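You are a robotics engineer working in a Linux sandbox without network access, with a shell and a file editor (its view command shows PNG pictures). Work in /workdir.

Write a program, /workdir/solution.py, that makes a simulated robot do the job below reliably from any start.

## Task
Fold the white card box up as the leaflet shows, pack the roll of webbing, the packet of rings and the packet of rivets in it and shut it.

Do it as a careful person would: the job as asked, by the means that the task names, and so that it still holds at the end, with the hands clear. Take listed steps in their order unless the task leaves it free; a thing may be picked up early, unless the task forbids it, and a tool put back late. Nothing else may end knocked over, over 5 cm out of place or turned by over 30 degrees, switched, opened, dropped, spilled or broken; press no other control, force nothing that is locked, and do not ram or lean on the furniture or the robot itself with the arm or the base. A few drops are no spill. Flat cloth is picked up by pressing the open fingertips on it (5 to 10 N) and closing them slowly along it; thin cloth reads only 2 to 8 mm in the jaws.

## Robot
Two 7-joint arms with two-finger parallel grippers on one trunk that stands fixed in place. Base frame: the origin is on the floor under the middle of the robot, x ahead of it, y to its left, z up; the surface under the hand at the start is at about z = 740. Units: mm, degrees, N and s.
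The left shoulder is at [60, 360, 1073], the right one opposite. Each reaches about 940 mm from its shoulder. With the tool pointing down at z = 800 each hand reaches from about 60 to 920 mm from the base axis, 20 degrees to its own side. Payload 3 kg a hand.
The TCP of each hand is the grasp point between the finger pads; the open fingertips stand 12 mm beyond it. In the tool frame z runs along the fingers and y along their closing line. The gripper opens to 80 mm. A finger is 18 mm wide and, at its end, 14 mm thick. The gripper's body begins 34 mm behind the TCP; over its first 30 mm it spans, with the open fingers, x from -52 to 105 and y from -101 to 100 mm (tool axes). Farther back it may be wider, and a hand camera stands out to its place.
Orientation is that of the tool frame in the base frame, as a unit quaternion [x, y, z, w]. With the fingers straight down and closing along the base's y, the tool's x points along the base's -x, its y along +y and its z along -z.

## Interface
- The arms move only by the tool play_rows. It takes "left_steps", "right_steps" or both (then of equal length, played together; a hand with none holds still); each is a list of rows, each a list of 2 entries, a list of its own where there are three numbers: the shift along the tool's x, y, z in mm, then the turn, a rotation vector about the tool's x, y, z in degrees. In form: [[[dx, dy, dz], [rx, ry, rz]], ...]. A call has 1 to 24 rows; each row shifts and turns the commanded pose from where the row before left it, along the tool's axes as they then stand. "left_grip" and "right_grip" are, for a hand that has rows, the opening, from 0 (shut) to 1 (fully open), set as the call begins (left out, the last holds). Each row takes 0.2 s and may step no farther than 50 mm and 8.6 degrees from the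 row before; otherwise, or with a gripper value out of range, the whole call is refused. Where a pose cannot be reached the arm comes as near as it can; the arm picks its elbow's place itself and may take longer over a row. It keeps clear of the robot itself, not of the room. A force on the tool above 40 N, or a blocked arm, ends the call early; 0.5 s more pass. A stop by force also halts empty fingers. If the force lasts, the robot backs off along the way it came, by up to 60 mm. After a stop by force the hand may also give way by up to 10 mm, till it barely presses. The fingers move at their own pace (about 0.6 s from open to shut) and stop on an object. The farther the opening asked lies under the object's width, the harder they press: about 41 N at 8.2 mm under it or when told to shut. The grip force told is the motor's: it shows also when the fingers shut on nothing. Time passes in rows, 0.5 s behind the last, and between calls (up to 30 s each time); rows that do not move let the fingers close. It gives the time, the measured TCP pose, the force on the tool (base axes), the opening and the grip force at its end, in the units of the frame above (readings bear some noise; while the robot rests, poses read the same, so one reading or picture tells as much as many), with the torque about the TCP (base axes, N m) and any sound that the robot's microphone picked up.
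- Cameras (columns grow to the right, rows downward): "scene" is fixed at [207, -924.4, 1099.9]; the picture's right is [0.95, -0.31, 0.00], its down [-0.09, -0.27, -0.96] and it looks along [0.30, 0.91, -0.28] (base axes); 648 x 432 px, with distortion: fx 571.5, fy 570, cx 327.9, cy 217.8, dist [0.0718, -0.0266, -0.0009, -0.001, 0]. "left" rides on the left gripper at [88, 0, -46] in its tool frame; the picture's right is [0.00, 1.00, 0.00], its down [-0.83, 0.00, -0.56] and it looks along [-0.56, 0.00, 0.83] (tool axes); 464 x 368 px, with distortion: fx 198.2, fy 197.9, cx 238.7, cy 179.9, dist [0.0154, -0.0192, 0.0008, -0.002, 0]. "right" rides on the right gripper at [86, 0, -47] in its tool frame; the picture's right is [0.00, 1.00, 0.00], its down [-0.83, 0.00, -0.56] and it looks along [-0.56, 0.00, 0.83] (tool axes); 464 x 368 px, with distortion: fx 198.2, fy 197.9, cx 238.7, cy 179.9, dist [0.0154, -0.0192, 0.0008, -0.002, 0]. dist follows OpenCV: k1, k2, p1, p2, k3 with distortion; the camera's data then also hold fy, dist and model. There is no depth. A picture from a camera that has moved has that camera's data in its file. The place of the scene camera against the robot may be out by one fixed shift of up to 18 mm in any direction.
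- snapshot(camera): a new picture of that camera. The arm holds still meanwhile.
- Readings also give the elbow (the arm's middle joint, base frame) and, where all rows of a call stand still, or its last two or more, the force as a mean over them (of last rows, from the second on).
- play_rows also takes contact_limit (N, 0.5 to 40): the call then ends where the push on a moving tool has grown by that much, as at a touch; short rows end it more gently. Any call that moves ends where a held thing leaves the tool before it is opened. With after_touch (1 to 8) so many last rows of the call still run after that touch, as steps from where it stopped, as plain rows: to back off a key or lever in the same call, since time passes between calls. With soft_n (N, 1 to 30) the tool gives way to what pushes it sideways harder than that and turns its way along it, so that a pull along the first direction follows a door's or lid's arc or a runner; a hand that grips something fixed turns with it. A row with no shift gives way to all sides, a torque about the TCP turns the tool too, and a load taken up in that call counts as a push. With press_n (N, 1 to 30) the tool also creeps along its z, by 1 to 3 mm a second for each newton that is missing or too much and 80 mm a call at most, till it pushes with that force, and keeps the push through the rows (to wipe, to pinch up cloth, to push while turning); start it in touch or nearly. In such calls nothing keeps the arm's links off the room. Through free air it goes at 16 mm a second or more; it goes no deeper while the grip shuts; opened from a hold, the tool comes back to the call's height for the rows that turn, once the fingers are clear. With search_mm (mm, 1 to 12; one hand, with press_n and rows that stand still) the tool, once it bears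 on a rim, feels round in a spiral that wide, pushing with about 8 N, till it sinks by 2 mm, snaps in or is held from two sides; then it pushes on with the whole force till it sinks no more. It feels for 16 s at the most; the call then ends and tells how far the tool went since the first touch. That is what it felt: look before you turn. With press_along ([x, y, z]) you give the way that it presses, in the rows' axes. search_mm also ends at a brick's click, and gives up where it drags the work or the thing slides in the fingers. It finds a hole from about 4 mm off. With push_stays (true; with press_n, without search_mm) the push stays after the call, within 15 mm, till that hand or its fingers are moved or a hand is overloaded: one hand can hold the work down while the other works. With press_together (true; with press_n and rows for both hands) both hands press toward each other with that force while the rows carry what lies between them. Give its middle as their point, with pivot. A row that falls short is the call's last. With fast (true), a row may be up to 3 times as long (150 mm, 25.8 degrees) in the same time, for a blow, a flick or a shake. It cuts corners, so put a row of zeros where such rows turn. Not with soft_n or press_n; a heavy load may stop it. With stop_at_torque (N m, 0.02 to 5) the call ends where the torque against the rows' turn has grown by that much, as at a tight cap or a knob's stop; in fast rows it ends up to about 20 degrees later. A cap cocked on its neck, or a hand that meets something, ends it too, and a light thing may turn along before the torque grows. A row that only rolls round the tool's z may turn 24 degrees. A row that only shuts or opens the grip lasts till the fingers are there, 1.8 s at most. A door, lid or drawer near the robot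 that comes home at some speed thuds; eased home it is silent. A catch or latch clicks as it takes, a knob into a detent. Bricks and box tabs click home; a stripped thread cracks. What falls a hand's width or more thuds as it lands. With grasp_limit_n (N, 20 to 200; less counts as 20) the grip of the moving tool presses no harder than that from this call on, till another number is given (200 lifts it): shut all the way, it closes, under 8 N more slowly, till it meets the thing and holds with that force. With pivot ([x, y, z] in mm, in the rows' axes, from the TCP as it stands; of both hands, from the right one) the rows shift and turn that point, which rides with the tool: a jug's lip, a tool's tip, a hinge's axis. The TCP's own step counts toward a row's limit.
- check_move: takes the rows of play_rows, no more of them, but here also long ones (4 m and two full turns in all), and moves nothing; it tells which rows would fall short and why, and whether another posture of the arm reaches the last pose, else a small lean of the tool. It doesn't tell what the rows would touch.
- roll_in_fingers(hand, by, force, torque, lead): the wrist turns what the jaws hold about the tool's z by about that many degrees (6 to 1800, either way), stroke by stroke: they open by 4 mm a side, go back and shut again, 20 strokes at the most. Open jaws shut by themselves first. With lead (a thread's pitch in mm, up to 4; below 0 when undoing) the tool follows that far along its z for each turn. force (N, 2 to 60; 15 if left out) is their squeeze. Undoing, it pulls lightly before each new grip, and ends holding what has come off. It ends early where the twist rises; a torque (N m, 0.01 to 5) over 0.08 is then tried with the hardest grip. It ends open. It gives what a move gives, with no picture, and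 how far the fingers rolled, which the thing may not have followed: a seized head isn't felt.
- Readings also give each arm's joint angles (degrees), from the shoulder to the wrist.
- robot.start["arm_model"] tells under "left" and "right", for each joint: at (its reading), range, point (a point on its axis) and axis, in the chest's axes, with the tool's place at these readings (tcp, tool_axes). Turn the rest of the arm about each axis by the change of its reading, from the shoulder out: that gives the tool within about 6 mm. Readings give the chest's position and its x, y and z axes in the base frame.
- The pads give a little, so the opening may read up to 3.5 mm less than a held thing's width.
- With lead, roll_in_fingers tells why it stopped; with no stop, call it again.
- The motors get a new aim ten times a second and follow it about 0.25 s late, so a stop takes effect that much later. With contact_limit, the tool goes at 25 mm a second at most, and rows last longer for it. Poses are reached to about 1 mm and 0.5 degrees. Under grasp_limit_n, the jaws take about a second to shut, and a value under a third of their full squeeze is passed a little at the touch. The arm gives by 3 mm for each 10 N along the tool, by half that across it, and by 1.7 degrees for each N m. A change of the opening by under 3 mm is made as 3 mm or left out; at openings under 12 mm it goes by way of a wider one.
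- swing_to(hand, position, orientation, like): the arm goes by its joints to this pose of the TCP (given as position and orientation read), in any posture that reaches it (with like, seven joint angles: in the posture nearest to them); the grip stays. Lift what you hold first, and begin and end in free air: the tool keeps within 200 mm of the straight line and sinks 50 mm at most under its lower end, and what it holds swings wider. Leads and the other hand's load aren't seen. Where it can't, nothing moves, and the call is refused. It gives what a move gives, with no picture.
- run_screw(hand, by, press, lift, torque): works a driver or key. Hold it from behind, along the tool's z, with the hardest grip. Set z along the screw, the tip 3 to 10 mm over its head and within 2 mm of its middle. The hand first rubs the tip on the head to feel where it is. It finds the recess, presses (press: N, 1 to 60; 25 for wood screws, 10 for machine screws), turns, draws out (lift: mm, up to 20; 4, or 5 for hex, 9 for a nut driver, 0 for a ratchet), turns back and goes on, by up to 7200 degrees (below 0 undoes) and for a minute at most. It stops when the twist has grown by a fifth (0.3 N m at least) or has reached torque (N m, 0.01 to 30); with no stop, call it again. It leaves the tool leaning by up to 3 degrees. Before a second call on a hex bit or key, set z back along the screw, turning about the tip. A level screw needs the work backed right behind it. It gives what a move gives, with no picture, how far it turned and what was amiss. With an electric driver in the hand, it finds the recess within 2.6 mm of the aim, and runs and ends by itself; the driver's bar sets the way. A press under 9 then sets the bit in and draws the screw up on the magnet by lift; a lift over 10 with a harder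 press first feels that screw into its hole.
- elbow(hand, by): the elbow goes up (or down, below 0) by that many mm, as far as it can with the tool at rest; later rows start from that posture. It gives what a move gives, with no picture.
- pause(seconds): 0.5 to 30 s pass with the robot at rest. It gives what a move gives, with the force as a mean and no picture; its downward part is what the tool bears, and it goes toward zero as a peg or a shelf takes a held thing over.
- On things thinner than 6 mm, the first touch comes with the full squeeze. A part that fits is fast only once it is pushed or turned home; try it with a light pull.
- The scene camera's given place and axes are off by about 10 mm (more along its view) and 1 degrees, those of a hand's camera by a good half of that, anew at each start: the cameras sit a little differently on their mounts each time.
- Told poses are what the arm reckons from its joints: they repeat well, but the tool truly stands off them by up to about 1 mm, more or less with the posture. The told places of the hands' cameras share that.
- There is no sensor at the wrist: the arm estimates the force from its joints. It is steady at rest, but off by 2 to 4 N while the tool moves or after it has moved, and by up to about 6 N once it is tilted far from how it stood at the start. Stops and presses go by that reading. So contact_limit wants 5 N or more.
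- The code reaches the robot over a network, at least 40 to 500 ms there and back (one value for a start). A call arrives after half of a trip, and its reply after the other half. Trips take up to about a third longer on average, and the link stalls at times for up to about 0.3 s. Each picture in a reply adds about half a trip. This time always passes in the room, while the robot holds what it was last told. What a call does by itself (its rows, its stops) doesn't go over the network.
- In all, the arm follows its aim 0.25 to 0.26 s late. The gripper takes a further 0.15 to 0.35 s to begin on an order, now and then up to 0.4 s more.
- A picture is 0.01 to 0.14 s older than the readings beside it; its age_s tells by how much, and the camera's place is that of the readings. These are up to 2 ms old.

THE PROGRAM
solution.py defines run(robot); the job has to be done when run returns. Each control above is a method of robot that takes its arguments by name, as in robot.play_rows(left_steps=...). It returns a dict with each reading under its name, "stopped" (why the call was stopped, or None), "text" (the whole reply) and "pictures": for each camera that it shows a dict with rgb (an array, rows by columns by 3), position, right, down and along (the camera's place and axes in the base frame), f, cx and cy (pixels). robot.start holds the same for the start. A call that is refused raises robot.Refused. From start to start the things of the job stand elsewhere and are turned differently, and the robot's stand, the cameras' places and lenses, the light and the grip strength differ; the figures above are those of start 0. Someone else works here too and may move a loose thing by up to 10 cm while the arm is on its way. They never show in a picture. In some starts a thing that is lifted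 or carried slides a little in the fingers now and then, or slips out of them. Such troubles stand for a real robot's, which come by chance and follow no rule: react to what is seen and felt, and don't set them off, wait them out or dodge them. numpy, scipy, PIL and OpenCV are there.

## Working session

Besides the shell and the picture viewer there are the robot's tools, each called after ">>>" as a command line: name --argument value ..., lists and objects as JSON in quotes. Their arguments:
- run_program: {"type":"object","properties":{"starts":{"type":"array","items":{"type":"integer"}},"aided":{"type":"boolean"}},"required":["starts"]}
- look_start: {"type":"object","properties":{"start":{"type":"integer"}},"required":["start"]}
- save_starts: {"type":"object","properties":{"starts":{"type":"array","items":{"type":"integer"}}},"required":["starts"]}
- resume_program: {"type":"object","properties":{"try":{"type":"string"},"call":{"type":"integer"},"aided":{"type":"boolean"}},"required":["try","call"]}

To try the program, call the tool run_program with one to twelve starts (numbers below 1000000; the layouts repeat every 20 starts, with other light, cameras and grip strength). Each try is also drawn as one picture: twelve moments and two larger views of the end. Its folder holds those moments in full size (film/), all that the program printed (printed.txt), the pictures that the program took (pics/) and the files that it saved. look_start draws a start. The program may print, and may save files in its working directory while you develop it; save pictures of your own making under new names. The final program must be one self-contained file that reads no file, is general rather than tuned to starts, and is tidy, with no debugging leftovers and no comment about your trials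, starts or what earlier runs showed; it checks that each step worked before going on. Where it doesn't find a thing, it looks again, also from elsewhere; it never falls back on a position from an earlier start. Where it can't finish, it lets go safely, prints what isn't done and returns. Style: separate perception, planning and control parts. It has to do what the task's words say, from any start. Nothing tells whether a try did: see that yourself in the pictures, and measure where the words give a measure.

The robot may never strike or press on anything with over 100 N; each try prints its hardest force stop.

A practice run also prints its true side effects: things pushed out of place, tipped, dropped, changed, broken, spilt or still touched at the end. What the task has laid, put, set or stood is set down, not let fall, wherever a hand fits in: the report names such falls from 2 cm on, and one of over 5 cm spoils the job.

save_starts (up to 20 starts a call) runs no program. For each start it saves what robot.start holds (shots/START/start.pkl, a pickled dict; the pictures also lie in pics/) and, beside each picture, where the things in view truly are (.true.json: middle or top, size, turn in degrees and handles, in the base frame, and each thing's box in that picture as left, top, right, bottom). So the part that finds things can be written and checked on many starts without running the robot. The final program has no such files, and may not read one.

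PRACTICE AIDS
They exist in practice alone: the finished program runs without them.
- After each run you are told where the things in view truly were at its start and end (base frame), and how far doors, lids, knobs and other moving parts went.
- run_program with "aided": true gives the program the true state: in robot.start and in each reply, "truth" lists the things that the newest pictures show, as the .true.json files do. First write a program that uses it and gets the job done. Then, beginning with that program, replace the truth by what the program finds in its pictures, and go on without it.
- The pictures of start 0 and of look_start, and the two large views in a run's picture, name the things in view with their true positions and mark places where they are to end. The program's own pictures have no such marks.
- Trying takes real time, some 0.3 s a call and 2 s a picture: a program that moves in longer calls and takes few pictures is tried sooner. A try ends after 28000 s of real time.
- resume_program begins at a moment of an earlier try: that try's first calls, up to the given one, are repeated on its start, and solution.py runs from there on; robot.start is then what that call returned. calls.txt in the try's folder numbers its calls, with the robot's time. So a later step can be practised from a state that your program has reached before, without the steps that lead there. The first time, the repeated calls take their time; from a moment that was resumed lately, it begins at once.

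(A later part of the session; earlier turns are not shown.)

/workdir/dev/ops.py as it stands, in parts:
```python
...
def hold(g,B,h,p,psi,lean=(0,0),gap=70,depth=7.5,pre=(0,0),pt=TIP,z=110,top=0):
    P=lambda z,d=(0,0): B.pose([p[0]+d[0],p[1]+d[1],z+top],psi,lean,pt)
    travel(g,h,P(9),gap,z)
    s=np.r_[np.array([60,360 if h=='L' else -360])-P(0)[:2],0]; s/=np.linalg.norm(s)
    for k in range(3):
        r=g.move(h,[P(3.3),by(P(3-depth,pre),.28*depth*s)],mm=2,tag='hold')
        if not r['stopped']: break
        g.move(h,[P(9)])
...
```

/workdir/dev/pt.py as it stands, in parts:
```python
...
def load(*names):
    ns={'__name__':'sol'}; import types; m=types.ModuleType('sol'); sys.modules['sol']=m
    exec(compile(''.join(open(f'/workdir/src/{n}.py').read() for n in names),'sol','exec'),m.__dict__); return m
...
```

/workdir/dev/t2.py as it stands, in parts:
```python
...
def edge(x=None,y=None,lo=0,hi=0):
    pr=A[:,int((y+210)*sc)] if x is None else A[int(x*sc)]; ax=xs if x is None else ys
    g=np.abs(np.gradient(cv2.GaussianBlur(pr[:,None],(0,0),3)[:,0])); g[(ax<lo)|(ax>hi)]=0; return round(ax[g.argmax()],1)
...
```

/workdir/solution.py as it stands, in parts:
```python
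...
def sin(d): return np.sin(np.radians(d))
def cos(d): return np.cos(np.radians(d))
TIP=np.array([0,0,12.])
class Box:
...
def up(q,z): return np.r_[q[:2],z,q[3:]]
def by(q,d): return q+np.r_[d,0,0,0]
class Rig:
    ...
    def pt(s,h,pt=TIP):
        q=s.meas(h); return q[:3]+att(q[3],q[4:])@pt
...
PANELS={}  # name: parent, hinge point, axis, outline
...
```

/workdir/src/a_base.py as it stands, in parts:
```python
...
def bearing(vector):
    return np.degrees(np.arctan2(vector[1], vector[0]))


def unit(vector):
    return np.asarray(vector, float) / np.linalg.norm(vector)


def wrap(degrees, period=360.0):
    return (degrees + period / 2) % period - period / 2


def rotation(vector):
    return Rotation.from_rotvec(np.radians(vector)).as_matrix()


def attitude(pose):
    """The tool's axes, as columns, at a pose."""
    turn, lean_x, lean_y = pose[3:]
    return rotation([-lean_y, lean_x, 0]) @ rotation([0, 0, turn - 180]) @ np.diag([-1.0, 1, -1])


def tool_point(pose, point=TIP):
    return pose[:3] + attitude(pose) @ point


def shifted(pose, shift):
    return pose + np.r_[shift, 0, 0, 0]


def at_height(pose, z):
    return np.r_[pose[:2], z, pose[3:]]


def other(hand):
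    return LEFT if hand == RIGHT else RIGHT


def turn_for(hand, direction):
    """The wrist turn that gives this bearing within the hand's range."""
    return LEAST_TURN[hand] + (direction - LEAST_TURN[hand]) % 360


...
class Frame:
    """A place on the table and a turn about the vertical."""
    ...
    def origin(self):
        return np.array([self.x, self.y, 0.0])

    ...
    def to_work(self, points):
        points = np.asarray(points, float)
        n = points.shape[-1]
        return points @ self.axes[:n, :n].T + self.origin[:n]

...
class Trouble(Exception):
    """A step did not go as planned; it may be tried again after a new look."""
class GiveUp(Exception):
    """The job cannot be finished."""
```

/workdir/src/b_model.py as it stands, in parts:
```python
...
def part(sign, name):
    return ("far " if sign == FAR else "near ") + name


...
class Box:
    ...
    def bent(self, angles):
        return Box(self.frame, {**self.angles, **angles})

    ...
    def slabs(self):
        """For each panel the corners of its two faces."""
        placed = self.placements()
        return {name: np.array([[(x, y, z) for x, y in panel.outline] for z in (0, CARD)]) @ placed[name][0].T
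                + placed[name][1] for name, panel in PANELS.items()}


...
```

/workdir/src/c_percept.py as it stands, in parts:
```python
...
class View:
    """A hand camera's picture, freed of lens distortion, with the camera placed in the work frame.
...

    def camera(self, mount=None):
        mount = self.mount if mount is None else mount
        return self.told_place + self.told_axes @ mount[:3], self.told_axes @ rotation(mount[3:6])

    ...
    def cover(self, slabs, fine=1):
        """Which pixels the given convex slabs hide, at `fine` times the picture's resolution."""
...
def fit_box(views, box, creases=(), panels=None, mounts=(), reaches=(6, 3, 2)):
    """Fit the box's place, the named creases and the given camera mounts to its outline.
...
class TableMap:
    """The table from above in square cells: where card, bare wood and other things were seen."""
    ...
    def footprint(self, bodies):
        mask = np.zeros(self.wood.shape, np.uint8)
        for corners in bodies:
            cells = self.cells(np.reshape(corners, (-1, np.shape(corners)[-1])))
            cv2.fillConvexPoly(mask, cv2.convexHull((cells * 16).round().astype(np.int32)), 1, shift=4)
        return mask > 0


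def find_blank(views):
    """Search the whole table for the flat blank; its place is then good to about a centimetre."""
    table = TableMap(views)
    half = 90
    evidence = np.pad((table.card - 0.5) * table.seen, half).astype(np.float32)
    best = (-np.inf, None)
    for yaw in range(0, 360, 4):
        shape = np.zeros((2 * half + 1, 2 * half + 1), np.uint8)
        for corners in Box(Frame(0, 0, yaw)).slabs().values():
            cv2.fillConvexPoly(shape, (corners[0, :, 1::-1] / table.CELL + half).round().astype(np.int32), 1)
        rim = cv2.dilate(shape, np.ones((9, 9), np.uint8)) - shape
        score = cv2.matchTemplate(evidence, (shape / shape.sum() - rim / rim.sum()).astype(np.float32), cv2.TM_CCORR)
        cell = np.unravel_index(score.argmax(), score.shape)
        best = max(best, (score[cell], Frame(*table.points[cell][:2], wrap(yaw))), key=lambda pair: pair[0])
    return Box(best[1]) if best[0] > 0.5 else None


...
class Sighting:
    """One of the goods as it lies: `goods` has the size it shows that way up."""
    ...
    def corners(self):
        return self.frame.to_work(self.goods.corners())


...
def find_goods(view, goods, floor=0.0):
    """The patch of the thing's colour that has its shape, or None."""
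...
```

```bash
cd /workdir/src
cat > e_control.py <<'E'


# ======================================================================================
# Control
# ======================================================================================

class Stopped(Trouble):
    """A move ended early; `rest` holds, for each hand, the poses that it did not reach."""

    def __init__(self, reason, rest):
        super().__init__(reason)
        self.rest = rest


def densify(start, way, mm, degrees):
    poses = []
    for pose in way:
        step = pose - start
        count = max(1, int(np.ceil(max(np.linalg.norm(step[:3]) / mm, 1.05 * np.linalg.norm(step[3:]) / degrees) - 1e-6)))
        poses += [start + step * k / count for k in range(1, count + 1)]
        start = pose
    return poses


class Rig:
    """The two arms and their cameras, in the work frame."""

    def __init__(self, robot):
        self.robot = robot
        self.reply = robot.start
        self.mirror = 1
        self.mounts = {hand: np.zeros(7) for hand in HANDS}
        self.aim = {hand: np.r_[0, 0, 0, 180.0, 0, 0] for hand in HANDS}
        self.bearing_down = {}
        self.clicks = 0
        self._lose_aim(HANDS)

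    # ---- readings

    def arm(self, hand):
        return hand if self.mirror > 0 else other(hand)

    @property
    def flip(self):
        return np.diag([1.0, self.mirror, 1.0])

    def reading(self, hand, name):
        return self.reply[f"{self.arm(hand)}_{name}"]

    def measured(self, hand):
        place = self.flip @ self.reading(hand, "position") - [0, 0, TABLE_Z]
        axes = self.flip @ Rotation.from_quat(self.reading(hand, "orientation")).as_matrix() @ self.flip
        back = -axes[:, 2]
        slant = np.hypot(*back[:2])
        lean = back[:2] / max(slant, 1e-9) * np.degrees(np.arctan2(slant, back[2]))
        turn = bearing(rotation([-lean[1], lean[0], 0]).T @ axes[:, 0])
        return np.r_[place, self.aim[hand][3] + wrap(turn - self.aim[hand][3]), lean]

    def lag(self, hand):
        """How far the hand stands off its aim: the arm is a spring, so this tells what it meets."""
        return (self.measured(hand) - self.aim[hand])[:3]

    def gap(self, hand):
        return self.reading(hand, "finger_gap")

    def lowest_tip(self, hand):
        pose = self.measured(hand)
        return min(tool_point(pose, np.array([x, y, 12.0]))[2] for x in (-9, 9) for y in (-14, 14))

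    def look(self, hand):
        arm = self.arm(hand)
        picture = self.robot.snapshot(camera=arm)["pictures"][arm]
        return View(picture, self.measured(hand), self.gap(hand), self.mirror, self.mounts[arm])

    def mirror_frame(self):
        self.mirror = -self.mirror
        self.aim = {hand: self.aim[other(hand)] * [1, -1, 1, -1, 1, -1] + [0, 0, 0, 360, 0, 0] for hand in HANDS}
        self.inexact = {other(hand) for hand in self.inexact}

    # ---- moving

    def _lose_aim(self, hands):
        self.inexact = getattr(self, "inexact", set()) | set(hands)
        for hand in hands:
            self.aim[hand] = self.measured(hand)

    def _call(self, method, **arguments):
        try:
            self.reply = method(**arguments)
        except self.robot.Refused as refusal:
            raise Trouble(f"refused: {refusal}") from refusal
        self.clicks += sum(line.count("click") for line in self.reply["text"].splitlines() if "heard" in line)

    def fix_aim(self, hand):
        """Rows are relative; after a stop, tell the arm its pose outright so that both agree on it."""
        if hand in self.inexact:
            pose = self.aim[hand]
            self._call(self.robot.swing_to, hand=self.arm(hand), like=list(self.reading(hand, "joint angles")),
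                       position=(self.flip @ pose[:3] + [0, 0, TABLE_Z]).tolist(),
                       orientation=Rotation.from_matrix(self.flip @ attitude(pose) @ self.flip).as_quat().tolist())
            self.inexact.discard(hand)

    def _rows(self, start, poses):
        rows = []
        for pose in poses:
            axes = attitude(start)
            turn = Rotation.from_matrix(self.flip @ axes.T @ attitude(pose) @ self.flip).as_rotvec(degrees=True)
            rows.append([(self.flip @ axes.T @ (pose - start)[:3]).tolist(), turn.tolist()])
            start = pose
        return rows

    def play(self, ways, gaps=None, mm=40.0, degrees=8.3, **options):
        """Take the hands through their poses together; raises Stopped where that ends early."""
        ways = {hand: densify(self.aim[hand], way, mm, degrees) for hand, way in ways.items()}
        count = max(map(len, ways.values()))
        ways = {hand: way + way[-1:] * (count - len(way)) for hand, way in ways.items()}
        for first in range(0, count, 24):
            arguments = dict(options)
            for hand, way in ways.items():
                arguments[self.arm(hand) + "_steps"] = self._rows(self.aim[hand], way[first:first + 24])
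                if (gaps or {}).get(hand) is not None:
                    arguments[self.arm(hand) + "_grip"] = float(np.clip(gaps[hand] / WIDE_OPEN, 0, 1))
            self._call(self.robot.play_rows, **arguments)
            for hand, way in ways.items():
                self.aim[hand] = way[first:first + 24][-1]
            short = re.search(r".*short by.*", self.reply["text"])
            if self.reply["stopped"] or short:
                reason = str(self.reply["stopped"] or short.group())
                self._lose_aim(HANDS if self.reply["stopped"] else ways)
                row = re.search(r"row (\d+)", reason)
                done = first + (int(row.group(1)) - 1 if row else 0)
                raise Stopped(reason, {hand: way[done:] for hand, way in ways.items()})

    def move(self, hand, way, gap=None, **options):
        self.play({hand: way}, {hand: gap}, **options)

    def grip(self, hand, gap, rows=5, **options):
        self.move(hand, [self.aim[hand]] * rows, gap, **options)

    def work(self, hand, way, gap=None, **options):
        """A move in touch with the card.  A jolt stops and slackens both arms: press anew and go on."""
        for _ in range(2):
            try:
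                return self.move(hand, way, gap, **options)
            except Stopped as stop:
                way = stop.rest[hand]
                holder = other(hand)
                if holder in self.bearing_down:
                    self.move(holder, [self.bearing_down[holder]], mm=2)
        return self.move(hand, way, gap, **options)

    def touch(self, hand, way, force, gap=None):
        """Move gently till something is met; tells whether it was."""
        try:
            self.move(hand, way, gap, mm=3, contact_limit=force)
        except Stopped:
            return True
        return False

    def travel(self, hand, goal, gap=None, height=TRAVEL_HEIGHT):
        """Up, across and down to a pose."""
        if hand in self.inexact:
            self.move(hand, [at_height(self.aim[hand], max(height, self.aim[hand][2]))])
            self.fix_aim(hand)
        start = self.aim[hand]
        self.move(hand, [at_height(start, max(height, start[2])), at_height(goal, max(height, goal[2])), goal], gap)

    def bear_down(self, hand, hold):
        """Press the fingertips on the card and leave them there."""
        self.travel(hand, hold.above, hold.gap)
        self.work(hand, [hold.touching, hold.pressing], mm=2)
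        self.bearing_down[hand] = hold.pressing
        if self.lag(hand)[2] < 0.25 * (hold.touching - hold.pressing)[2]:
            raise Trouble("the hand found nothing to press on")

    def lift_off(self, hand, height=TRAVEL_HEIGHT, gap=None):
        """Back out along the fingers, then up."""
        self.bearing_down.pop(hand, None)
        start = self.aim[hand]
        if start[2] < height - 1:
            clear = shifted(start, -14 * attitude(start)[:, 2])
            self.work(hand, [clear, at_height(clear, max(height, clear[2]))], gap)
E
cat > d_plan.py <<'E'


# ======================================================================================
# Planning: where to work
# ======================================================================================

TRAVEL_HEIGHT = 110.0
WORK_Y, WORK_YAW = -105.0, -10.0


def rectangle(x, y):
    return np.array([(x[0], y[0]), (x[1], y[0]), (x[1], y[1]), (x[0], y[1])], float)


# In the box's frame: where card or fingers come down to the table, and where the hands' bodies pass.
FINGER_ZONE = (rectangle((-180, 180), (-170, 300)), rectangle((-95, 95), (-205, 350)), rectangle((-22, 22), (-300, 385)))
HAND_ZONE = (rectangle((-250, 252), (-70, 25)), rectangle((-240, 240), (170, 250)), rectangle((-205, 205), (-200, 330)),
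             rectangle((-110, 110), (-350, 450)))
BLANK_OUTLINE = np.vstack([panel.outline for panel in PANELS.values()])


def rim_points(polygon, spacing=12.0):
    return np.vstack([np.linspace(a, b, int(np.linalg.norm(b - a) / spacing) + 2)
                      for a, b in zip(polygon, np.roll(polygon, -1, axis=0))])


class Site:
    """The free room on the table, from the first pictures: whatever is not wood, blank or goods is in the way."""

    def __init__(self, views, box, sightings):
        self.map = TableMap(views)
        wood = ndimage.binary_opening(self.map.wood, np.ones((3, 3)))
        labels, _ = ndimage.label(ndimage.binary_dilation(wood, iterations=3))
        wood &= labels == np.bincount(labels[wood]).argmax()
        seen = self.map.points[wood][:, :2]
        table = self.map.footprint([np.vstack([seen, seen + [600, 0]])])
        movable = self.grown([c for c in box.slabs().values()], 12) | self.grown([s.corners() for s in sightings], 28)
        clutter = ndimage.binary_erosion(table, iterations=3, border_value=1) & ~self.map.wood & ~movable
        clutter = ndimage.binary_opening(clutter, np.ones((3, 3)))
        self._room = self.signed_distance(clutter)
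        self._support = -self.signed_distance(table)

    def signed_distance(self, mask):
        if not mask.any():
            return np.full(mask.shape, 1e3)
        return self.map.CELL * (ndimage.distance_transform_edt(~mask) - ndimage.distance_transform_edt(mask))

    def grown(self, bodies, margin):
        return self.signed_distance(self.map.footprint(bodies)) < margin

    def _at(self, image, points):
        cells = self.map.cells(points)
        return ndimage.map_coordinates(image, [cells[..., 1], cells[..., 0]], order=1, mode="nearest")

    def room(self, points):
        """Distance to the nearest thing that must stay where it is."""
        return self._at(self._room, points)

    def support(self, points):
        """Distance in from the table's edge."""
        return self._at(self._support, points)

    def distance_to(self, bodies, points):
        return self._at(self.signed_distance(self.map.footprint(bodies)), points)


def choose_workplace(site):
    """Where both arms reach the whole blank, its base lies on the table and the hands have room."""
    hands = np.vstack([rim_points(zone) for zone in HAND_ZONE])
    body = rectangle((-SIDE_HINGE, SIDE_HINGE), (FRONT_HINGE, FLAP_HINGE))

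    def cost(frame):
        room = site.room(frame.to_work(hands)).min()
        support = site.support(frame.to_work(body)).min()
        return (max(0, 25 - room) ** 2 + 0.5 * max(0, 30 - support) ** 2 + 0.3 * max(0, 70 - support)
                + 0.1 * abs(frame.x - 480) + 0.5 * abs(frame.y - WORK_Y) + 3 * abs(frame.yaw - WORK_YAW))

    return min((Frame(x, WORK_Y + dy, WORK_YAW + turn) for x in range(340, 720, 5) for dy in (-15, 0, 15)
                for turn in (-5, 0, 5)), key=cost)


def plan_drag(site, start, goal):
    """The blank's places on the way to the goal, bowed toward the robot where it would brush something."""
    def way(bow):
        return [Frame(start.x + t * (goal.x - start.x) - bow * sin(180 * t), start.y + t * (goal.y - start.y),
                      start.yaw + t * (goal.yaw - start.yaw)) for t in np.linspace(0, 1, 9)]

    def room(frames):
        return min(site.room(frame.to_work(BLANK_OUTLINE)).min() for frame in frames[1:])

    return max((way(bow) for bow in (0, 15, 30, 45)), key=lambda frames: min(room(frames), 15))


def needed_ground(frames):
    """What must be free of loose things for dragging the blank along these places and folding it at the last."""
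    return [frame.to_work(BLANK_OUTLINE) for frame in frames] + [frames[-1].to_work(zone) for zone in FINGER_ZONE]


def in_the_way(site, sighting, ground):
    return site.distance_to(ground, rim_points(sighting.corners()[:, :2])).min() < 8


def hand_for(place):
    return LEFT if place.y > 0 else RIGHT


def choose_parking(site, sighting, ground, others):
    """The nearest free spot, with a way to it that passes over nothing."""
    here = sighting.frame.origin
    spots = site.map.points[::2, ::2].reshape(-1, 3)
    radius = np.hypot(sighting.goods.length, sighting.goods.width) / 2
    neighbours = [o.corners() for o in others]
    shortfall = (np.maximum(0, radius + 25 - site.distance_to(ground, spots))
                 + np.maximum(0, radius + 45 - site.distance_to(neighbours, spots))
                 + np.maximum(0, 125 - site.room(spots)) * 0.5 + np.maximum(0, radius + 25 - site.room(spots))
                 + np.maximum(0, radius + 15 - site.support(spots))
                 + np.maximum(0, np.linalg.norm(spots[:, :2] - SHOULDER[hand_for(sighting.frame)], axis=1) - 680)
                 + np.maximum(0, 290 - spots[:, 0]))
    spot = spots[np.argmin(20 * shortfall + np.linalg.norm(spots - here, axis=1))]
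    way = np.linspace(here, spot, 30)
    free = min(site.distance_to(neighbours, way).min(), site.room(way).min()) > radius + 15
    return Frame(spot[0], spot[1], sighting.frame.yaw), free


# ======================================================================================
# Planning: poses and paths of the hands
# ======================================================================================

def outward(hand):
    return 1 if hand == LEFT else -1


def view_pose(place, turn, height, lean=18.0):
    """The pose whose camera stands over a place and looks nearly straight down."""
    direction = np.array([cos(turn), sin(turn)])
    return Frame().pose(np.r_[np.asarray(place)[:2] - 72 * direction, height], turn, -lean * direction)


def rest_pose(hand, frame):
    return Frame().pose([np.clip(frame.x - 30, 380, 520), frame.y + 70 + 340 * outward(hand), 200], 180)


@dataclass(frozen=True)
class Hold:
    above: np.ndarray
    touching: np.ndarray
    pressing: np.ndarray
    gap: float


def plan_hold(hand, frame, place, turn, lean=(0, 0), gap=70.0, depth=7.5, brace=(0, 0), point=TIP, level=CARD):
    """Fingertips on the card.  Aiming `depth` below it presses with some 2.3 N a millimetre."""
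    def pose(z, shift=(0, 0)):
        return frame.pose([place[0] + shift[0], place[1] + shift[1], level + z], turn, lean, point)

    # The arm gives aslant, along the line to its shoulder; aiming the same way keeps the tips from skidding.
    give = 0.28 * depth * unit(SHOULDER[hand] - pose(0)[:2])
    return Hold(pose(6.2), pose(0.5), shifted(pose(0.2 - depth, brace), np.r_[give, 0]), gap)


GRASP_TIP_HEIGHT = 9.0


def finger_spots(frame, goods, opening):
    """Outlines of the two fingers beside a thing that is held across its width."""
    return [frame.to_work(rectangle((-10, 10), (s * opening / 2, s * (opening / 2 + 20)))) for s in (-1, 1)]


def plan_grasp(site, hand, sighting, obstacles):
    """The wrist's turn for taking a thing across its width with the fingers clear of its neighbours."""
    opening = min(WIDE_OPEN, sighting.goods.width + 24)
    yaws = range(0, 360, 15) if sighting.goods.round else (sighting.frame.yaw, sighting.frame.yaw + 180)
    near = site.signed_distance(site.map.footprint(obstacles))

    def cost(turn):
        frame = replace(sighting.frame, yaw=turn)
        fingers = np.vstack(finger_spots(frame, sighting.goods, opening))
        body = frame.to_work([(0, -101), (0, 101), (105, 0)])
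        return (10 * max(0, 8 - min(site._at(near, fingers).min(), site.room(fingers).min()))
                + max(0, 10 - site.room(body).min()) + 0.1 * abs(turn - 180 + 30 * outward(hand)))

    return min((turn_for(hand, yaw) for yaw in yaws), key=cost), opening
E
cat > f_job.py <<'E'


# ======================================================================================
# The job
# ======================================================================================

class Job:
    def __init__(self, robot):
        self.rig = Rig(robot)
        self.box = None
        self.site = None
        self.loose = {}
        self.packed = {}

    def persist(self, what, done, act, recover, tries=4):
        """Act, draw back and look, till the looks tell that it is done."""
        for _ in range(tries):
            if done():
                return
            try:
                act()
            except Trouble as trouble:
                print(f"{what}: {trouble}")
            recover()
        if not done():
            raise GiveUp(what)

    # ---- looking

    def survey_views(self, x):
        rig = self.rig
        goals = {hand: Frame().pose([x, 300 * outward(hand), 380], 180, (12, 0)) for hand in HANDS}
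        rig.play({hand: [at_height(rig.aim[hand], max(rig.aim[hand][2], 300)), goals[hand]] for hand in HANDS},
                 {hand: WIDE_OPEN for hand in HANDS})
        return [rig.look(hand) for hand in HANDS]

    def survey(self):
        """Find the blank, learn how the cameras sit from views all round it, and map the table."""
        rig = self.rig
        for hand in HANDS:
            rig.fix_aim(hand)
        views = []
        for x in (430, 630, 330, 530):
            views += self.survey_views(x)
            box = find_box(views) if len(views) > 2 else None
            if box:
                break
        else:
            raise GiveUp("finding the flat box")
        if abs(box.frame.yaw) > 90:
            rig.mirror_frame()
            for view in views:
                view.mirror()
            box = Box(Frame(box.frame.x, -box.frame.y, wrap(180 - box.frame.yaw)))

        middle = np.clip(box.frame.to_work([0, 70]), [400, -120], [600, 120])
        for hand in HANDS:
            rig.move(other(hand), [Frame().pose([450, -460 * outward(hand), 330], 180)])
            for turn in (90, 0) if hand == LEFT else (270, 360):
                ahead = np.array([cos(turn), sin(turn)]) * (0 if turn % 180 == 0 else 50)
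                rig.move(hand, [view_pose(middle + ahead, turn, 290)])
                views.append(rig.look(hand))
            rig.move(hand, [Frame().pose([450, 460 * outward(hand), 330], 180)])
        box, agreed = fit_box(views, box, mounts=list(rig.mounts.values()), reaches=(12, 7, 3, 2))
        if agreed < 0.6:
            raise Trouble("the pictures of the flat box disagree")
        self.box = box
        self.note_goods(views)
        self.site = Site(views, box, list(self.loose.values()))

    def note_goods(self, views):
        for goods in GOODS:
            if goods not in self.packed:
                seen = [s for s in (find_goods(view, goods) for view in views) if s]
                if seen:
                    self.loose[goods] = min(seen, key=lambda s: s.misfit)

    def stand_back(self):
        rig = self.rig
        for hand in sorted(HANDS, key=lambda h: h in rig.bearing_down):
            rig.lift_off(hand)
            rig.travel(hand, rest_pose(hand, self.box.frame))

    def view_from_above(self, y):
        rig, frame = self.rig, self.box.frame
        place = frame.to_work([-10, y])
        hand = LEFT if place[1] > 0 else RIGHT
        self.stand_back()
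        rig.travel(hand, view_pose(np.minimum(place, [620, 1e3]), 180 + frame.yaw, 250))
        return rig.look(hand)

    def inspect(self, changed=(), y=20.0):
        view = self.view_from_above(y)
        self.box = track_box(view, self.box, changed)
        self.note_goods([view])
        return view

    # ---- loose things

    def pick(self, goods):
        """Look closely, take the thing across its width and make sure of it.  Gives the hand and the sighting."""
        rig = self.rig
        sighting = self.loose[goods]
        hand = hand_for(sighting.frame)
        rig.travel(other(hand), rest_pose(other(hand), self.box.frame))
        for _ in range(3):
            obstacles = [s.corners() for g, s in self.loose.items() if g is not goods]
            turn, opening = plan_grasp(self.site, hand, sighting, obstacles)
            rig.travel(hand, Frame().pose(np.r_[sighting.frame.origin[:2], 105], turn), WIDE_OPEN)
            before, sighting = sighting, find_goods(rig.look(hand), goods)
            if sighting is None:
                del self.loose[goods]
                raise Trouble(f"the {goods.name} is no longer there")
            self.loose[goods] = sighting
            if np.linalg.norm(sighting.frame.origin - before.frame.origin) < 15:
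                break
        if not sighting.goods.round:
            turn += wrap(sighting.frame.yaw - turn, 180)

        def pose(z):
            return Frame().pose(np.r_[sighting.frame.origin[:2], z], turn)

        rig.move(hand, [pose(sighting.goods.height + 12)], opening)
        if rig.touch(hand, [pose(GRASP_TIP_HEIGHT)], 12):
            raise Trouble(f"the fingers came down on something beside the {goods.name}")
        rig.grip(hand, 0, rows=6)
        if abs(rig.gap(hand) + 1 - sighting.goods.width) > 5:
            rig.grip(hand, opening)
            raise Trouble(f"the fingers missed the {goods.name}")
        return hand, sighting

    def set_down(self, hand, goal, width):
        rig = self.rig
        rig.move(hand, [shifted(goal, [0, 0, 6])], mm=15)
        rig.touch(hand, [shifted(goal, [0, 0, -1.5])], 7)
        rig.grip(hand, width + 10)
        rig.lift_off(hand)

    def park(self, goods, ground):
        rig = self.rig
        hand, sighting = self.pick(goods)
        spot, free = choose_parking(self.site, sighting, ground, [s for g, s in self.loose.items() if g is not goods])
        goal = Frame().pose([spot.x, spot.y, GRASP_TIP_HEIGHT], rig.aim[hand][3])
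        lift = [0, 0, 10 if free else 32]
        rig.move(hand, [shifted(rig.aim[hand], lift), shifted(goal, lift)], mm=25)
        self.set_down(hand, goal, sighting.goods.width)
        self.loose[goods] = replace(sighting, frame=spot)

    def clear_ground(self, frames):
        ground = needed_ground(frames)
        for goods in GOODS:
            self.persist(f"moving the {goods.name} aside",
                         lambda: goods not in self.loose or not in_the_way(self.site, self.loose[goods], ground),
                         lambda: self.park(goods, ground), self.stand_back)

    # ---- the blank

    def drag(self, goal):
        rig = self.rig
        frames = plan_drag(self.site, self.box.frame, goal)
        self.clear_ground(frames)
        self.stand_back()
        hand = LEFT if frames[0].y + goal.y > -2 * 60 else RIGHT
        holds = [plan_hold(hand, frame, (0, 55), 180, gap=WIDE_OPEN, depth=4.5) for frame in frames]
        rig.bear_down(hand, holds[0])
        rig.work(hand, [hold.pressing for hold in holds[1:]], mm=8, degrees=1.5)
        self.box = Box(goal)

    def place_blank(self):
        goal = choose_workplace(self.site)

        def placed():
            frame = self.box.frame
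            return np.linalg.norm(frame.origin - goal.origin) < 8 and abs(frame.yaw - goal.yaw) < 2.5

        self.persist("drawing the flat box into place", placed, lambda: self.drag(goal), lambda: self.inspect(y=60))
        self.clear_ground([self.box.frame])
E
python3 - <<'E'
s=open('c_percept.py').read()
s=s.replace('''    def camera(self, mount=None):''','''    def mirror(self):
        self.told_place = self.told_place * [1, -1, 1]
        self.told_axes = self.told_axes * [[1], [-1], [1]]

    def camera(self, mount=None):''')
s=s.replace('''def find_blank(views):
    """Search the whole table for the flat blank; its place is then good to about a centimetre."""''','''def find_box(views, angles=None, yaws=range(0, 360, 4)):
    """Search the whole table for the box; its place is then good to about a centimetre."""''')
s=s.replace("    for yaw in range(0, 360, 4):\n        shape","    for yaw in yaws:\n        shape")
s=s.replace("""        for corners in Box(Frame(0, 0, yaw)).slabs().values():
            cv2.fillConvexPoly(shape, (corners[0, :, 1::-1] / table.CELL + half).round().astype(np.int32), 1)""",
"""        for corners in Box(Frame(0, 0, yaw), angles or {}).slabs().values():
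            cells = corners.reshape(-1, 3)[:, 1::-1] / table.CELL + half
            cv2.fillConvexPoly(shape, cv2.convexHull(cells.round().astype(np.int32)), 1)""")
s=s.replace("    return Box(best[1]) if best[0] > 0.5 else None\n",'''    return Box(best[1], angles or {}) if best[0] > 0.5 else None


def family(names):
    """The named panels and all that hang on them."""
    found = list(names)
    for name, panel in PANELS.items():
        if panel.parent in found and name not in found:
            found.append(name)
    return found


def scan_crease(view, box, name, angles):
    """The crease's angle at which the box covers just the card that is seen."""
    evidence = (view.card - 0.5) * view.usable
    return float(max(angles, key=lambda a: (evidence * view.cover(box.bent({name: a}).slabs().values())).sum()))


def track_box(view, box, changed):
    """Follow the box from where it was last known, with the `changed` creases unknown."""
    steady = [name for name in PANELS if name not in family(changed)]
    fitted, agreed = fit_box([view], box, panels=steady, reaches=(10, 5, 3))
    if agreed < 0.5:
        found = find_box([view], box.angles, box.frame.yaw + np.arange(-48, 49, 4))
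        if found:
            fitted, agreed = fit_box([view], found, panels=steady, reaches=(14, 8, 5, 3))
    if agreed < 0.5:
        raise Trouble("the box is not to be seen")
    for name in changed:
        fitted = fitted.bent({name: scan_crease(view, fitted, name, range(0, 110, 3))})
    return fit_box([view], fitted, creases=changed, reaches=(4, 2))[0]
''')
open('c_percept.py','w').write(s)
E
sed -i 's/find_blank/find_box/' ../dev/t*.py
cat > ../dev/harness.py <<'E'


# ---- development harness
import pickle, time
np.set_printoptions(precision=1, suppress=True, linewidth=200)
AB={'ls':'side','rs':'side','lfe':'front ear','rfe':'front ear','lbe':'back ear','rbe':'back ear','llw':'wing','rlw':'wing','fw':'front wall','wt':'rim','iw':'inner wall','bw':'back wall','l':'lid','lf':'flap'}
class Spy:
    def __init__(s,robot): s.r=robot; s.start=robot.start; s.Refused=robot.Refused; s.n=0; s.T={}; s.fresh={}; s.pic=None; s.note(robot.start); s.log=open('log.txt','w'); s.old={}
    def note(s,rep):
        t=rep.get('truth')
        if t:
            s.fresh={x['name']:x for x in (t.get('things',t) if isinstance(t,dict) else t)}; s.T.update(s.fresh)
    def __getattr__(s,k):
        def call(**a):
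            rep=getattr(s.r,k)(**a); s.n+=1; s.note(rep)
            if k=='snapshot': s.pic=rep['pictures'][a['camera']]
            if rep.get('stopped') and 'contact_limit' not in a or 'short by' in rep['text']:
                import traceback; st=[f.name for f in traceback.extract_stack() if f.name not in('call','_call','play','move','<lambda>','persist','<module>','run','run_path','_run_code','_run_module_code','_run_module_as_main')]
                m=re.search(r'.*short by.*',rep['text']); say(f'[{s.n}] STOP',st[-3:],str(rep['stopped'] or m.group())[:140])
            return rep
        return call
def say(*a):
    print(*a)
def note(*a):
    print(f'[{SPY.n}]',*a,file=SPY.log,flush=True)
def truth_angles(m):
    out={}
    for n,t in SPY.fresh.items():
        if n.startswith('white card box ') and 'now' in t:
            ab=''.join(w[0] for w in n[15:].split()); name=AB[ab]
            if name in('side','front ear','back ear','wing'): name=part((1 if ab[0]=='r' else -1)*m,name)
            out[name]=t['now']
    return out
def truth_frame(m):
    t=SPY.fresh.get('white card box')
    return t and Frame(t['centre'][0],t['centre'][1]*m,wrap(t['yaw']*m,180))
def short(d): return ' '.join(''.join(w[0] for w in k.split())+('' if k not in('flap',) else 'p')+f'={v:.0f}' for k,v in d.items())
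def peek(tag=''):
    SPY.snapshot(camera='scene'); a={k:round(v) for k,v in truth_angles(JOB.rig.mirror).items()}; f=truth_frame(JOB.rig.mirror)
    note('  peek',tag,short({k:v for k,v in a.items() if SPY.old.get(k,0)!=v}),f and f'box {f.x:.0f} {f.y:.0f} {f.yaw:.0f}',*[f'{h[0]} lag{JOB.rig.lag(h)} F{np.array(JOB.rig.reading(h,"wrist_force"))}' for h in HANDS if JOB.rig.aim[h][2]<100]); SPY.old.update(a)
_look=Rig.look
def look(s,hand):
    v=_look(s,hand); a=s.arm(hand)
    pickle.dump(dict(pic=SPY.pic,pose=s.measured(hand),gap=s.gap(hand),mirror=s.mirror,arm=a,mount=s.mounts[a].copy(),truth=SPY.fresh,angles=truth_angles(s.mirror),
                     box=JOB.box and (JOB.box.frame.x,JOB.box.frame.y,JOB.box.frame.yaw,JOB.box.angles)),open(f'v{SPY.n:03d}.pkl','wb'))
    return v
Rig.look=look
_inspect=Job.inspect
def inspect(s,*a,**k):
    v=_inspect(s,*a,**k); f=s.box.frame; t=truth_frame(s.rig.mirror); A=truth_angles(s.rig.mirror); SPY.old.update({k:round(v) for k,v in A.items()})
    note(f'inspect t={s.rig.reply["time"]:.0f} box {f.x:.1f} {f.y:.1f} {f.yaw:.1f}',t and f'err {f.x-t.x:.1f} {f.y-t.y:.1f} {f.yaw-t.yaw:.1f}','| est',short(s.box.angles),'| true',short({k:v for k,v in A.items() if abs(v)>1.5}))
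    checkpoint(s); return v
Job.inspect=inspect
def checkpoint(s):
    pickle.dump(dict(mirror=s.rig.mirror,mounts=s.rig.mounts,aim=s.rig.aim,box=(s.box.frame.x,s.box.frame.y,s.box.frame.yaw,s.box.angles),
        loose={GOODS.index(g):(v.frame.x,v.frame.y,v.frame.yaw) for g,v in s.loose.items()},packed={GOODS.index(g):(v.frame.x,v.frame.y,v.frame.yaw) for g,v in s.packed.items()},
        site=s.site and (s.site._room.clip(-120,250).astype(np.float16),s.site._support.clip(-120,250).astype(np.float16))),open(f'c{SPY.n:03d}.pkl','wb'))
def begin(robot):
    global SPY,JOB
    SPY=Spy(robot); JOB=j=Job(SPY)
    if 'STATE' in globals():
        import base64,zlib; c=pickle.loads(zlib.decompress(base64.b64decode(STATE))); SPY.n=c['n']
        j.rig.mirror=c['mirror']; j.rig.mounts=c['mounts']; j.rig.aim=c['aim']; j.rig.inexact=set(); j.box=Box(Frame(*c['box'][:3]),c['box'][3])
        j.loose={GOODS[i]:Sighting(GOODS[i],Frame(*v),1) for i,v in c['loose'].items()}; j.packed={GOODS[i]:Sighting(GOODS[i],Frame(*v),1) for i,v in c['packed'].items()}
        j.site=Site.__new__(Site); j.site.map=TableMap([]); j.site._room,j.site._support=[x.astype(float) for x in c['site']]
        if 'left_position' not in robot.start: j.rig.reply=robot.pause(seconds=.5); SPY.n+=1
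    return j
E
cat > ../dev/build.sh <<'E'
#!/bin/bash
# build.sh [driver.py [checkpoint.pkl]]
cd /workdir; cat src/[a-f]_*.py > solution.py
if [ -n "$1" ]; then cat dev/harness.py >> solution.py
 if [ -n "$2" ]; then python3 - "$2" >> solution.py <<'P'
import sys,pickle,zlib,base64,re
c=pickle.load(open(sys.argv[1],'rb')); c['n']=int(re.findall(r'c(\d+)\.pkl',sys.argv[1])[0])
print('STATE=',base64.b64encode(zlib.compress(pickle.dumps(c))))
P
 fi
 cat dev/$1 >> solution.py
else cat src/g_*.py >> solution.py; fi
python3 -m py_compile solution.py
E
cat > ../dev/d1.py <<'E'
def run(robot):
    j=begin(robot); j.survey(); checkpoint(j); f=j.box.frame
    note('found',np.array([f.x,f.y,f.yaw]),j.rig.mounts,{g.name[-6:]:np.array([s.frame.x,s.frame.y]) for g,s in j.loose.items()})
    g=choose_workplace(j.site); say('work',g,'room',j.site.room(g.to_work(np.vstack([rim_points(z) for z in HAND_ZONE]))).min().round(),'sup',j.site.support(g.to_work(rectangle((-SIDE_HINGE, SIDE_HINGE), (FRONT_HINGE, FLAP_HINGE)))).min().round())
    j.place_blank()
E
cd ..; python3 - <<'E'
s=open('src/e_control.py').read()
s=s.replace('''        self.clicks = 0
        self._lose_aim(HANDS)''','''        self.inexact = set()
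        self.clicks = 0
        if "left_position" in self.reply:
            self._lose_aim(HANDS)''').replace('self.inexact = getattr(self, "inexact", set()) | set(hands)','self.inexact |= set(hands)')
open('src/e_control.py','w').write(s)
E
bash dev/build.sh d1.py
```

```text
(no output)
```

>>> run_program --starts '[5,19,4]' --aided true

```text
start 5: the program crashed; ended at 146 s after 82 calls; force stops 2, the hardest at 40 N; side effects: none; picture: runs/052_start5/film.png
truly, at the start (base frame, mm): white card box middle [440.0, -10.0, 741.0], turned 12.0 degrees; roll of webbing middle [361.0, -285.0, 750.0], turned 133.0 degrees; white card box inside top [440.0, -9.0, 743.0], turned 12.0 degrees; packet of rings middle [471.0, -335.0, 750.0], turned -102.0 degrees; packet of rivets middle [576.0, 431.0, 750.0], turned 141.0 degrees; white card box right back ear middle [531.0, 124.0, 741.0], turned to 0.0 degrees (shut 90.0, open 0.0); leaflet middle [742.0, 150.0, 873.0], turned -101.0 degrees; white card box inner wall middle [476.0, -176.0, 741.0], turned to -0.0 degrees (shut 90.0, open 0.0); white card box right lid wing middle [497.0, 230.0, 741.0], turned to 0.0 degrees (shut 90.0, open 0.0); white card box back wall middle [416.0, 99.0, 741.0], turned to -0.0 degrees (shut 90.0, open 0.0); white card box right side middle [555.0, 15.0, 741.0], turned to 0.0 degrees (shut 90.0, open 0.0); white card box wall top middle [470.0, -148.0, 741.0], turned to -0.0 degrees (shut 90.0, open 0.0); white card box lid middle [393.0, 204.0, 741.0], turned to 0.0 degrees (shut 90.0, open 0.0); white card box right front ear middle [579.0, -95.0, 741.0], turned to -0.0 degrees (shut 90.0, open 0.0); white card box front wall middle [464.0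, -120.0, 741.0], turned to -0.0 degrees (shut 90.0, open 0.0); stapler arm middle [850.0, -381.0, 781.0], turned to -0.0 degrees (shut 0.0, open 9.0)
truly, at the end (base frame, mm): white card box middle [356.0, -86.0, 741.0], turned 2.0 degrees; roll of webbing middle [386.0, -439.0, 750.0], turned 133.0 degrees; white card box inside top [356.0, -84.0, 743.0], turned 2.0 degrees; packet of rings middle [471.0, -335.0, 750.0], turned -102.0 degrees; packet of rivets middle [576.0, 431.0, 750.0], turned 141.0 degrees; white card box lid flap middle [347.0, 236.0, 741.0], turned to 0.0 degrees (shut 90.0, open 0.0); white card box right side middle [473.0, -82.0, 742.0], turned to 0.2 degrees (shut 90.0, open 0.0); white card box right back ear middle [470.0, 29.0, 742.0], turned to 0.2 degrees (shut 90.0, open 0.0); white card box back wall middle [353.0, 26.0, 742.0], turned to 0.0 degrees (shut 90.0, open 0.0); white card box lid middle [350.0, 133.0, 742.0], turned to -0.0 degrees (shut 90.0, open 0.0); white card box right lid wing middle [457.0, 140.0, 742.0], turned to 0.0 degrees (shut 90.0, open 0.0); white card box right front ear middle [477.0, -195.0, 742.0], turned to -0.0 degrees (shut 90.0, open 0.0); white card box front wall middle [360.0, -198.0, 742.0], turned to 0.0 degrees (shut 90.0, open 0.0); white card box left lid wing middle [243.0, 134.0, 742.0], turned to 0.1 degrees (shut 90.0, open 0.0); white card box left side middle [239.0, -89.0, 742.0], turned to 0.2 degrees (shut 90.0, open 0.0); white card box left back ear middle [236.0, 23.0, 742.0], turned to 0.2 degrees (shut 90.0, open 0.0)
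truly, parts that move: white card box right back ear turns from 90 (shut) to 0 (open) degrees: 0 at the start, 0 to 0.2 on the way, 0.2 at the end; white card box inner wall turns from 90 (shut) to 0 (open) degrees: -0 at the start, -0 to -0 on the way, -0 at the end; white card box right lid wing turns from 90 (shut) to 0 (open) degrees: 0 at the start, 0 to 0 on the way, 0 at the end; white card box back wall turns from 90 (shut) to 0 (open) degrees: -0 at the start, -0 to 0.1 on the way, 0 at the end; white card box right side turns from 90 (shut) to 0 (open) degrees: 0 at the start, 0 to 0.2 on the way, 0.2 at the end; white card box wall top turns from 90 (shut) to 0 (open) degrees: -0 at the start, -0 to -0 on the way, 0 at the end; white card box lid turns from 90 (shut) to 0 (open) degrees: 0 at the start, -0.1 to 0 on the way, -0 at the end; white card box right front ear turns from 90 (shut) to 0 (open) degrees: -0 at the start, -0 to -0 on the way, -0 at the end
work Frame(x=350, y=-90.0, yaw=-5.0) room 23.0 sup 27.0
[42] STOP ['place_blank', 'drag', 'work'] stopped in row 4 (left hand): the force on the tool passed its limit at 40 N (the readings are from after the stop); the commanded pose is n
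Traceback (most recent call last):
  File "solution.py", line 1186, in run
    j.place_blank()
    ~~~~~~~~~~~~~^^
  File "solution.py", line 1113, in place_blank
    self.persist("drawing the flat box into place", placed, lambda: self.drag(goal), lambda: self.inspect(y=60))
    ~~~~~~~~~~~~^^^^^^^^^^^^^^^^^^^^^^^^^^^^^^^^^^^^^^^^^^^^^^^^^^^^^^^^^^^^^^^^^^^^^^^^^^^^^^^^^^^^^^^^^^^^^^^^
  File "solution.py", line 963, in persist
    raise GiveUp(what)
<run_path>.GiveUp: drawing the flat box into place

start 19: the program crashed; ended at 151 s after 77 calls; force stops 0; side effects: none; picture: runs/052_start19/film.png
truly, at the start (base frame, mm): white card box middle [678.0, -32.0, 741.0], turned 24.0 degrees; roll of webbing middle [613.0, -278.0, 750.0], turned 178.0 degrees; white card box inside top [677.0, -30.0, 743.0], turned 24.0 degrees; packet of rings middle [663.0, -436.0, 750.0], turned -146.0 degrees; packet of rivets middle [634.0, 392.0, 750.0], turned -47.0 degrees; white card box left lid wing middle [490.0, 128.0, 741.0], turned to 0.0 degrees (shut 90.0, open 0.0); white card box lid middle [589.0, 169.0, 741.0], turned to -0.0 degrees (shut 90.0, open 0.0); white card box left back ear middle [526.0, 23.0, 741.0], turned to 0.0 degrees (shut 90.0, open 0.0); white card box back wall middle [632.0, 71.0, 741.0], turned to -0.0 degrees (shut 90.0, open 0.0); white card box lid flap middle [548.0, 262.0, 741.0], turned to -0.0 degrees (shut 90.0, open 0.0); white card box left front ear middle [616.0, -182.0, 741.0], turned to -0.0 degrees (shut 90.0, open 0.0); white card box right lid wing middle [685.0, 215.0, 741.0], turned to 0.0 degrees (shut 90.0, open 0.0); white card box left side middle [571.0, -79.0, 741.0], turned to 0.0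 degrees (shut 90.0, open 0.0); white card box right back ear middle [740.0, 118.0, 741.0], turned to 0.0 degrees (shut 90.0, open 0.0); white card box inner wall middle [746.0, -187.0, 741.0], turned to -0.0 degrees (shut 90.0, open 0.0); white card box wall top middle [735.0, -161.0, 741.0], turned to -0.0 degrees (shut 90.0, open 0.0)
truly, at the end (base frame, mm): white card box middle [629.0, -96.0, 741.0], turned 14.0 degrees; roll of webbing middle [524.0, -448.0, 750.0], turned 177.0 degrees; white card box inside top [629.0, -94.0, 743.0], turned 14.0 degrees; packet of rings middle [663.0, -436.0, 750.0], turned -146.0 degrees; packet of rivets middle [634.0, 392.0, 750.0], turned -47.0 degrees; white card box lid flap middle [549.0, 216.0, 741.0], turned to -0.0 degrees (shut 90.0, open 0.0); white card box right side middle [742.0, -67.0, 742.0], turned to 0.1 degrees (shut 90.0, open 0.0); white card box right back ear middle [714.0, 42.0, 742.0], turned to 0.1 degrees (shut 90.0, open 0.0); white card box back wall middle [601.0, 13.0, 742.0], turned to 0.0 degrees (shut 90.0, open 0.0); white card box lid middle [574.0, 117.0, 742.0], turned to -0.0 degrees (shut 90.0, open 0.0); white card box right front ear middle [770.0, -176.0, 742.0], turned to 0.0 degrees (shut 90.0, open 0.0); white card box front wall middle [657.0, -204.0, 742.0], turned to 0.0 degrees (shut 90.0, open 0.0); white card box left lid wing middle [470.0, 93.0, 742.0], turned to 0.1 degrees (shut 90.0, open 0.0); white card box right lid wing middle [677.0, 146.0, 742.0], turned to 0.0 degrees (shut 90.0, open 0.0); white card box left side middle [515.0, -125.0, 742.0], turned to 0.1 degrees (shut 90.0, open 0.0); white card box wall top middle [664.0, -232.0, 742.0], turned to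 0.0 degrees (shut 90.0, open 0.0)
truly, parts that move: white card box left lid wing turns from 90 (shut) to 0 (open) degrees: 0 at the start, 0 to 0.1 on the way, 0.1 at the end; white card box lid turns from 90 (shut) to 0 (open) degrees: -0 at the start, -0 to -0 on the way, -0 at the end; white card box left back ear turns from 90 (shut) to 0 (open) degrees: 0 at the start, 0 to 0.2 on the way, 0.2 at the end; white card box back wall turns from 90 (shut) to 0 (open) degrees: -0 at the start, -0 to -0 on the way, 0 at the end; white card box lid flap turns from 90 (shut) to 0 (open) degrees: -0 at the start, -0 to -0 on the way, -0 at the end; white card box left front ear turns from 90 (shut) to 0 (open) degrees: -0 at the start, -0 to -0 on the way, -0 at the end; white card box right lid wing turns from 90 (shut) to 0 (open) degrees: 0 at the start, 0 to 0 on the way, 0 at the end; white card box left side turns from 90 (shut) to 0 (open) degrees: 0 at the start, 0 to 0.2 on the way, 0.1 at the end
work Frame(x=610, y=-105.0, yaw=-5.0) room 25.0 sup 43.0
Traceback (most recent call last):
  File "solution.py", line 1186, in run
    j.place_blank()
    ~~~~~~~~~~~~~^^
  File "solution.py", line 1113, in place_blank
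    self.persist("drawing the flat box into place", placed, lambda: self.drag(goal), lambda: self.inspect(y=60))
    ~~~~~~~~~~~~^^^^^^^^^^^^^^^^^^^^^^^^^^^^^^^^^^^^^^^^^^^^^^^^^^^^^^^^^^^^^^^^^^^^^^^^^^^^^^^^^^^^^^^^^^^^^^^^
  File "solution.py", line 963, in persist
    raise GiveUp(what)
<run_path>.GiveUp: drawing the flat box into place

start 4: the program crashed; ended at 185 s after 77 calls; force stops 0; side effects: none; picture: runs/052_start4/film.png
truly, at the start (base frame, mm): white card box middle [475.0, 110.0, 741.0], turned 157.0 degrees; roll of webbing middle [356.0, -367.0, 750.0], turned 50.0 degrees; white card box inside top [474.0, 108.0, 743.0], turned 157.0 degrees; packet of rings middle [470.0, -269.0, 750.0], turned 89.0 degrees; packet of rivets middle [663.0, 385.0, 750.0], turned 170.0 degrees; white card box front wall middle [518.0, 213.0, 741.0], turned to -0.0 degrees (shut 90.0, open 0.0); white card box wall top middle [530.0, 240.0, 741.0], turned to -0.0 degrees (shut 90.0, open 0.0); white card box right front ear middle [411.0, 259.0, 741.0], turned to -0.0 degrees (shut 90.0, open 0.0); white card box inner wall middle [541.0, 266.0, 741.0], turned to -0.0 degrees (shut 90.0, open 0.0); white card box right side middle [367.0, 155.0, 741.0], turned to 0.0 degrees (shut 90.0, open 0.0); white card box left front ear middle [626.0, 168.0, 741.0], turned to -0.0 degrees (shut 90.0, open 0.0); white card box left side middle [583.0, 64.0, 741.0], turned to 0.0 degrees (shut 90.0, open 0.0); white card box back wall middle [431.0, 6.0, 741.0], turned to -0.0 degrees (shut 90.0, open 0.0); white card box right back ear middle [324.0, 52.0, 741.0], turned to 0.0 degrees (shut 90.0, open 0.0); white card box left lid wing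 middle [487.0, -137.0, 741.0], turned to 0.0 degrees (shut 90.0, open 0.0); white card box left back ear middle [539.0, -39.0, 741.0], turned to 0.0 degrees (shut 90.0, open 0.0)
truly, at the end (base frame, mm): white card box middle [458.0, 105.0, 741.0], turned 163.0 degrees; roll of webbing middle [356.0, -367.0, 750.0], turned 50.0 degrees; white card box inside top [458.0, 103.0, 743.0], turned 163.0 degrees; packet of rings middle [475.0, -353.0, 750.0], turned 88.0 degrees; packet of rivets middle [663.0, 385.0, 750.0], turned 170.0 degrees; white card box lid flap middle [363.0, -203.0, 741.0], turned to -0.0 degrees (shut 90.0, open 0.0); white card box left side middle [570.0, 70.0, 742.0], turned to 0.0 degrees (shut 90.0, open 0.0); white card box back wall middle [425.0, -3.0, 741.0], turned to 0.0 degrees (shut 90.0, open 0.0); white card box left back ear middle [537.0, -37.0, 742.0], turned to 0.1 degrees (shut 90.0, open 0.0); white card box left lid wing middle [494.0, -140.0, 742.0], turned to 0.0 degrees (shut 90.0, open 0.0); white card box lid middle [393.0, -105.0, 741.0], turned to -0.0 degrees (shut 90.0, open 0.0); white card box front wall middle [492.0, 212.0, 742.0], turned to 0.0 degrees (shut 90.0, open 0.0); white card box left front ear middle [603.0, 177.0, 742.0], turned to 0.0 degrees (shut 90.0, open 0.0); white card box right side middle [346.0, 139.0, 742.0], turned to 0.1 degrees (shut 90.0, open 0.0); white card box wall top middle [500.0, 239.0, 742.0], turned to 0.0 degrees (shut 90.0, open 0.0); white card box right back ear middle [313.0, 33.0, 742.0], turned to 0.0 degrees (shut 90.0, open 0.0)
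truly, parts that move: white card box front wall turns from 90 (shut) to 0 (open) degrees: -0 at the start, -0 to -0 on the way, 0 at the end; white card box wall top turns from 90 (shut) to 0 (open) degrees: -0 at the start, -0 to -0 on the way, 0 at the end; white card box right front ear turns from 90 (shut) to 0 (open) degrees: -0 at the start, -0 to -0 on the way, 0 at the end; white card box inner wall turns from 90 (shut) to 0 (open) degrees: -0 at the start, -0 to -0 on the way, -0 at the end; white card box right side turns from 90 (shut) to 0 (open) degrees: 0 at the start, 0 to 0.1 on the way, 0.1 at the end; white card box left front ear turns from 90 (shut) to 0 (open) degrees: -0 at the start, -0 to -0 on the way, 0 at the end; white card box left side turns from 90 (shut) to 0 (open) degrees: 0 at the start, 0 to 0 on the way, 0 at the end; white card box back wall turns from 90 (shut) to 0 (open) degrees: -0 at the start, -0 to -0 on the way, 0 at the end
work Frame(x=430, y=-105.0, yaw=-10.0) room 26.0 sup 49.0
Traceback (most recent call last):
  File "solution.py", line 1186, in run
    j.place_blank()
    ~~~~~~~~~~~~~^^
  File "solution.py", line 1113, in place_blank
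    self.persist("drawing the flat box into place", placed, lambda: self.drag(goal), lambda: self.inspect(y=60))
    ~~~~~~~~~~~~^^^^^^^^^^^^^^^^^^^^^^^^^^^^^^^^^^^^^^^^^^^^^^^^^^^^^^^^^^^^^^^^^^^^^^^^^^^^^^^^^^^^^^^^^^^^^^^^
  File "solution.py", line 963, in persist
    raise GiveUp(what)
<run_path>.GiveUp: drawing the flat box into place
```

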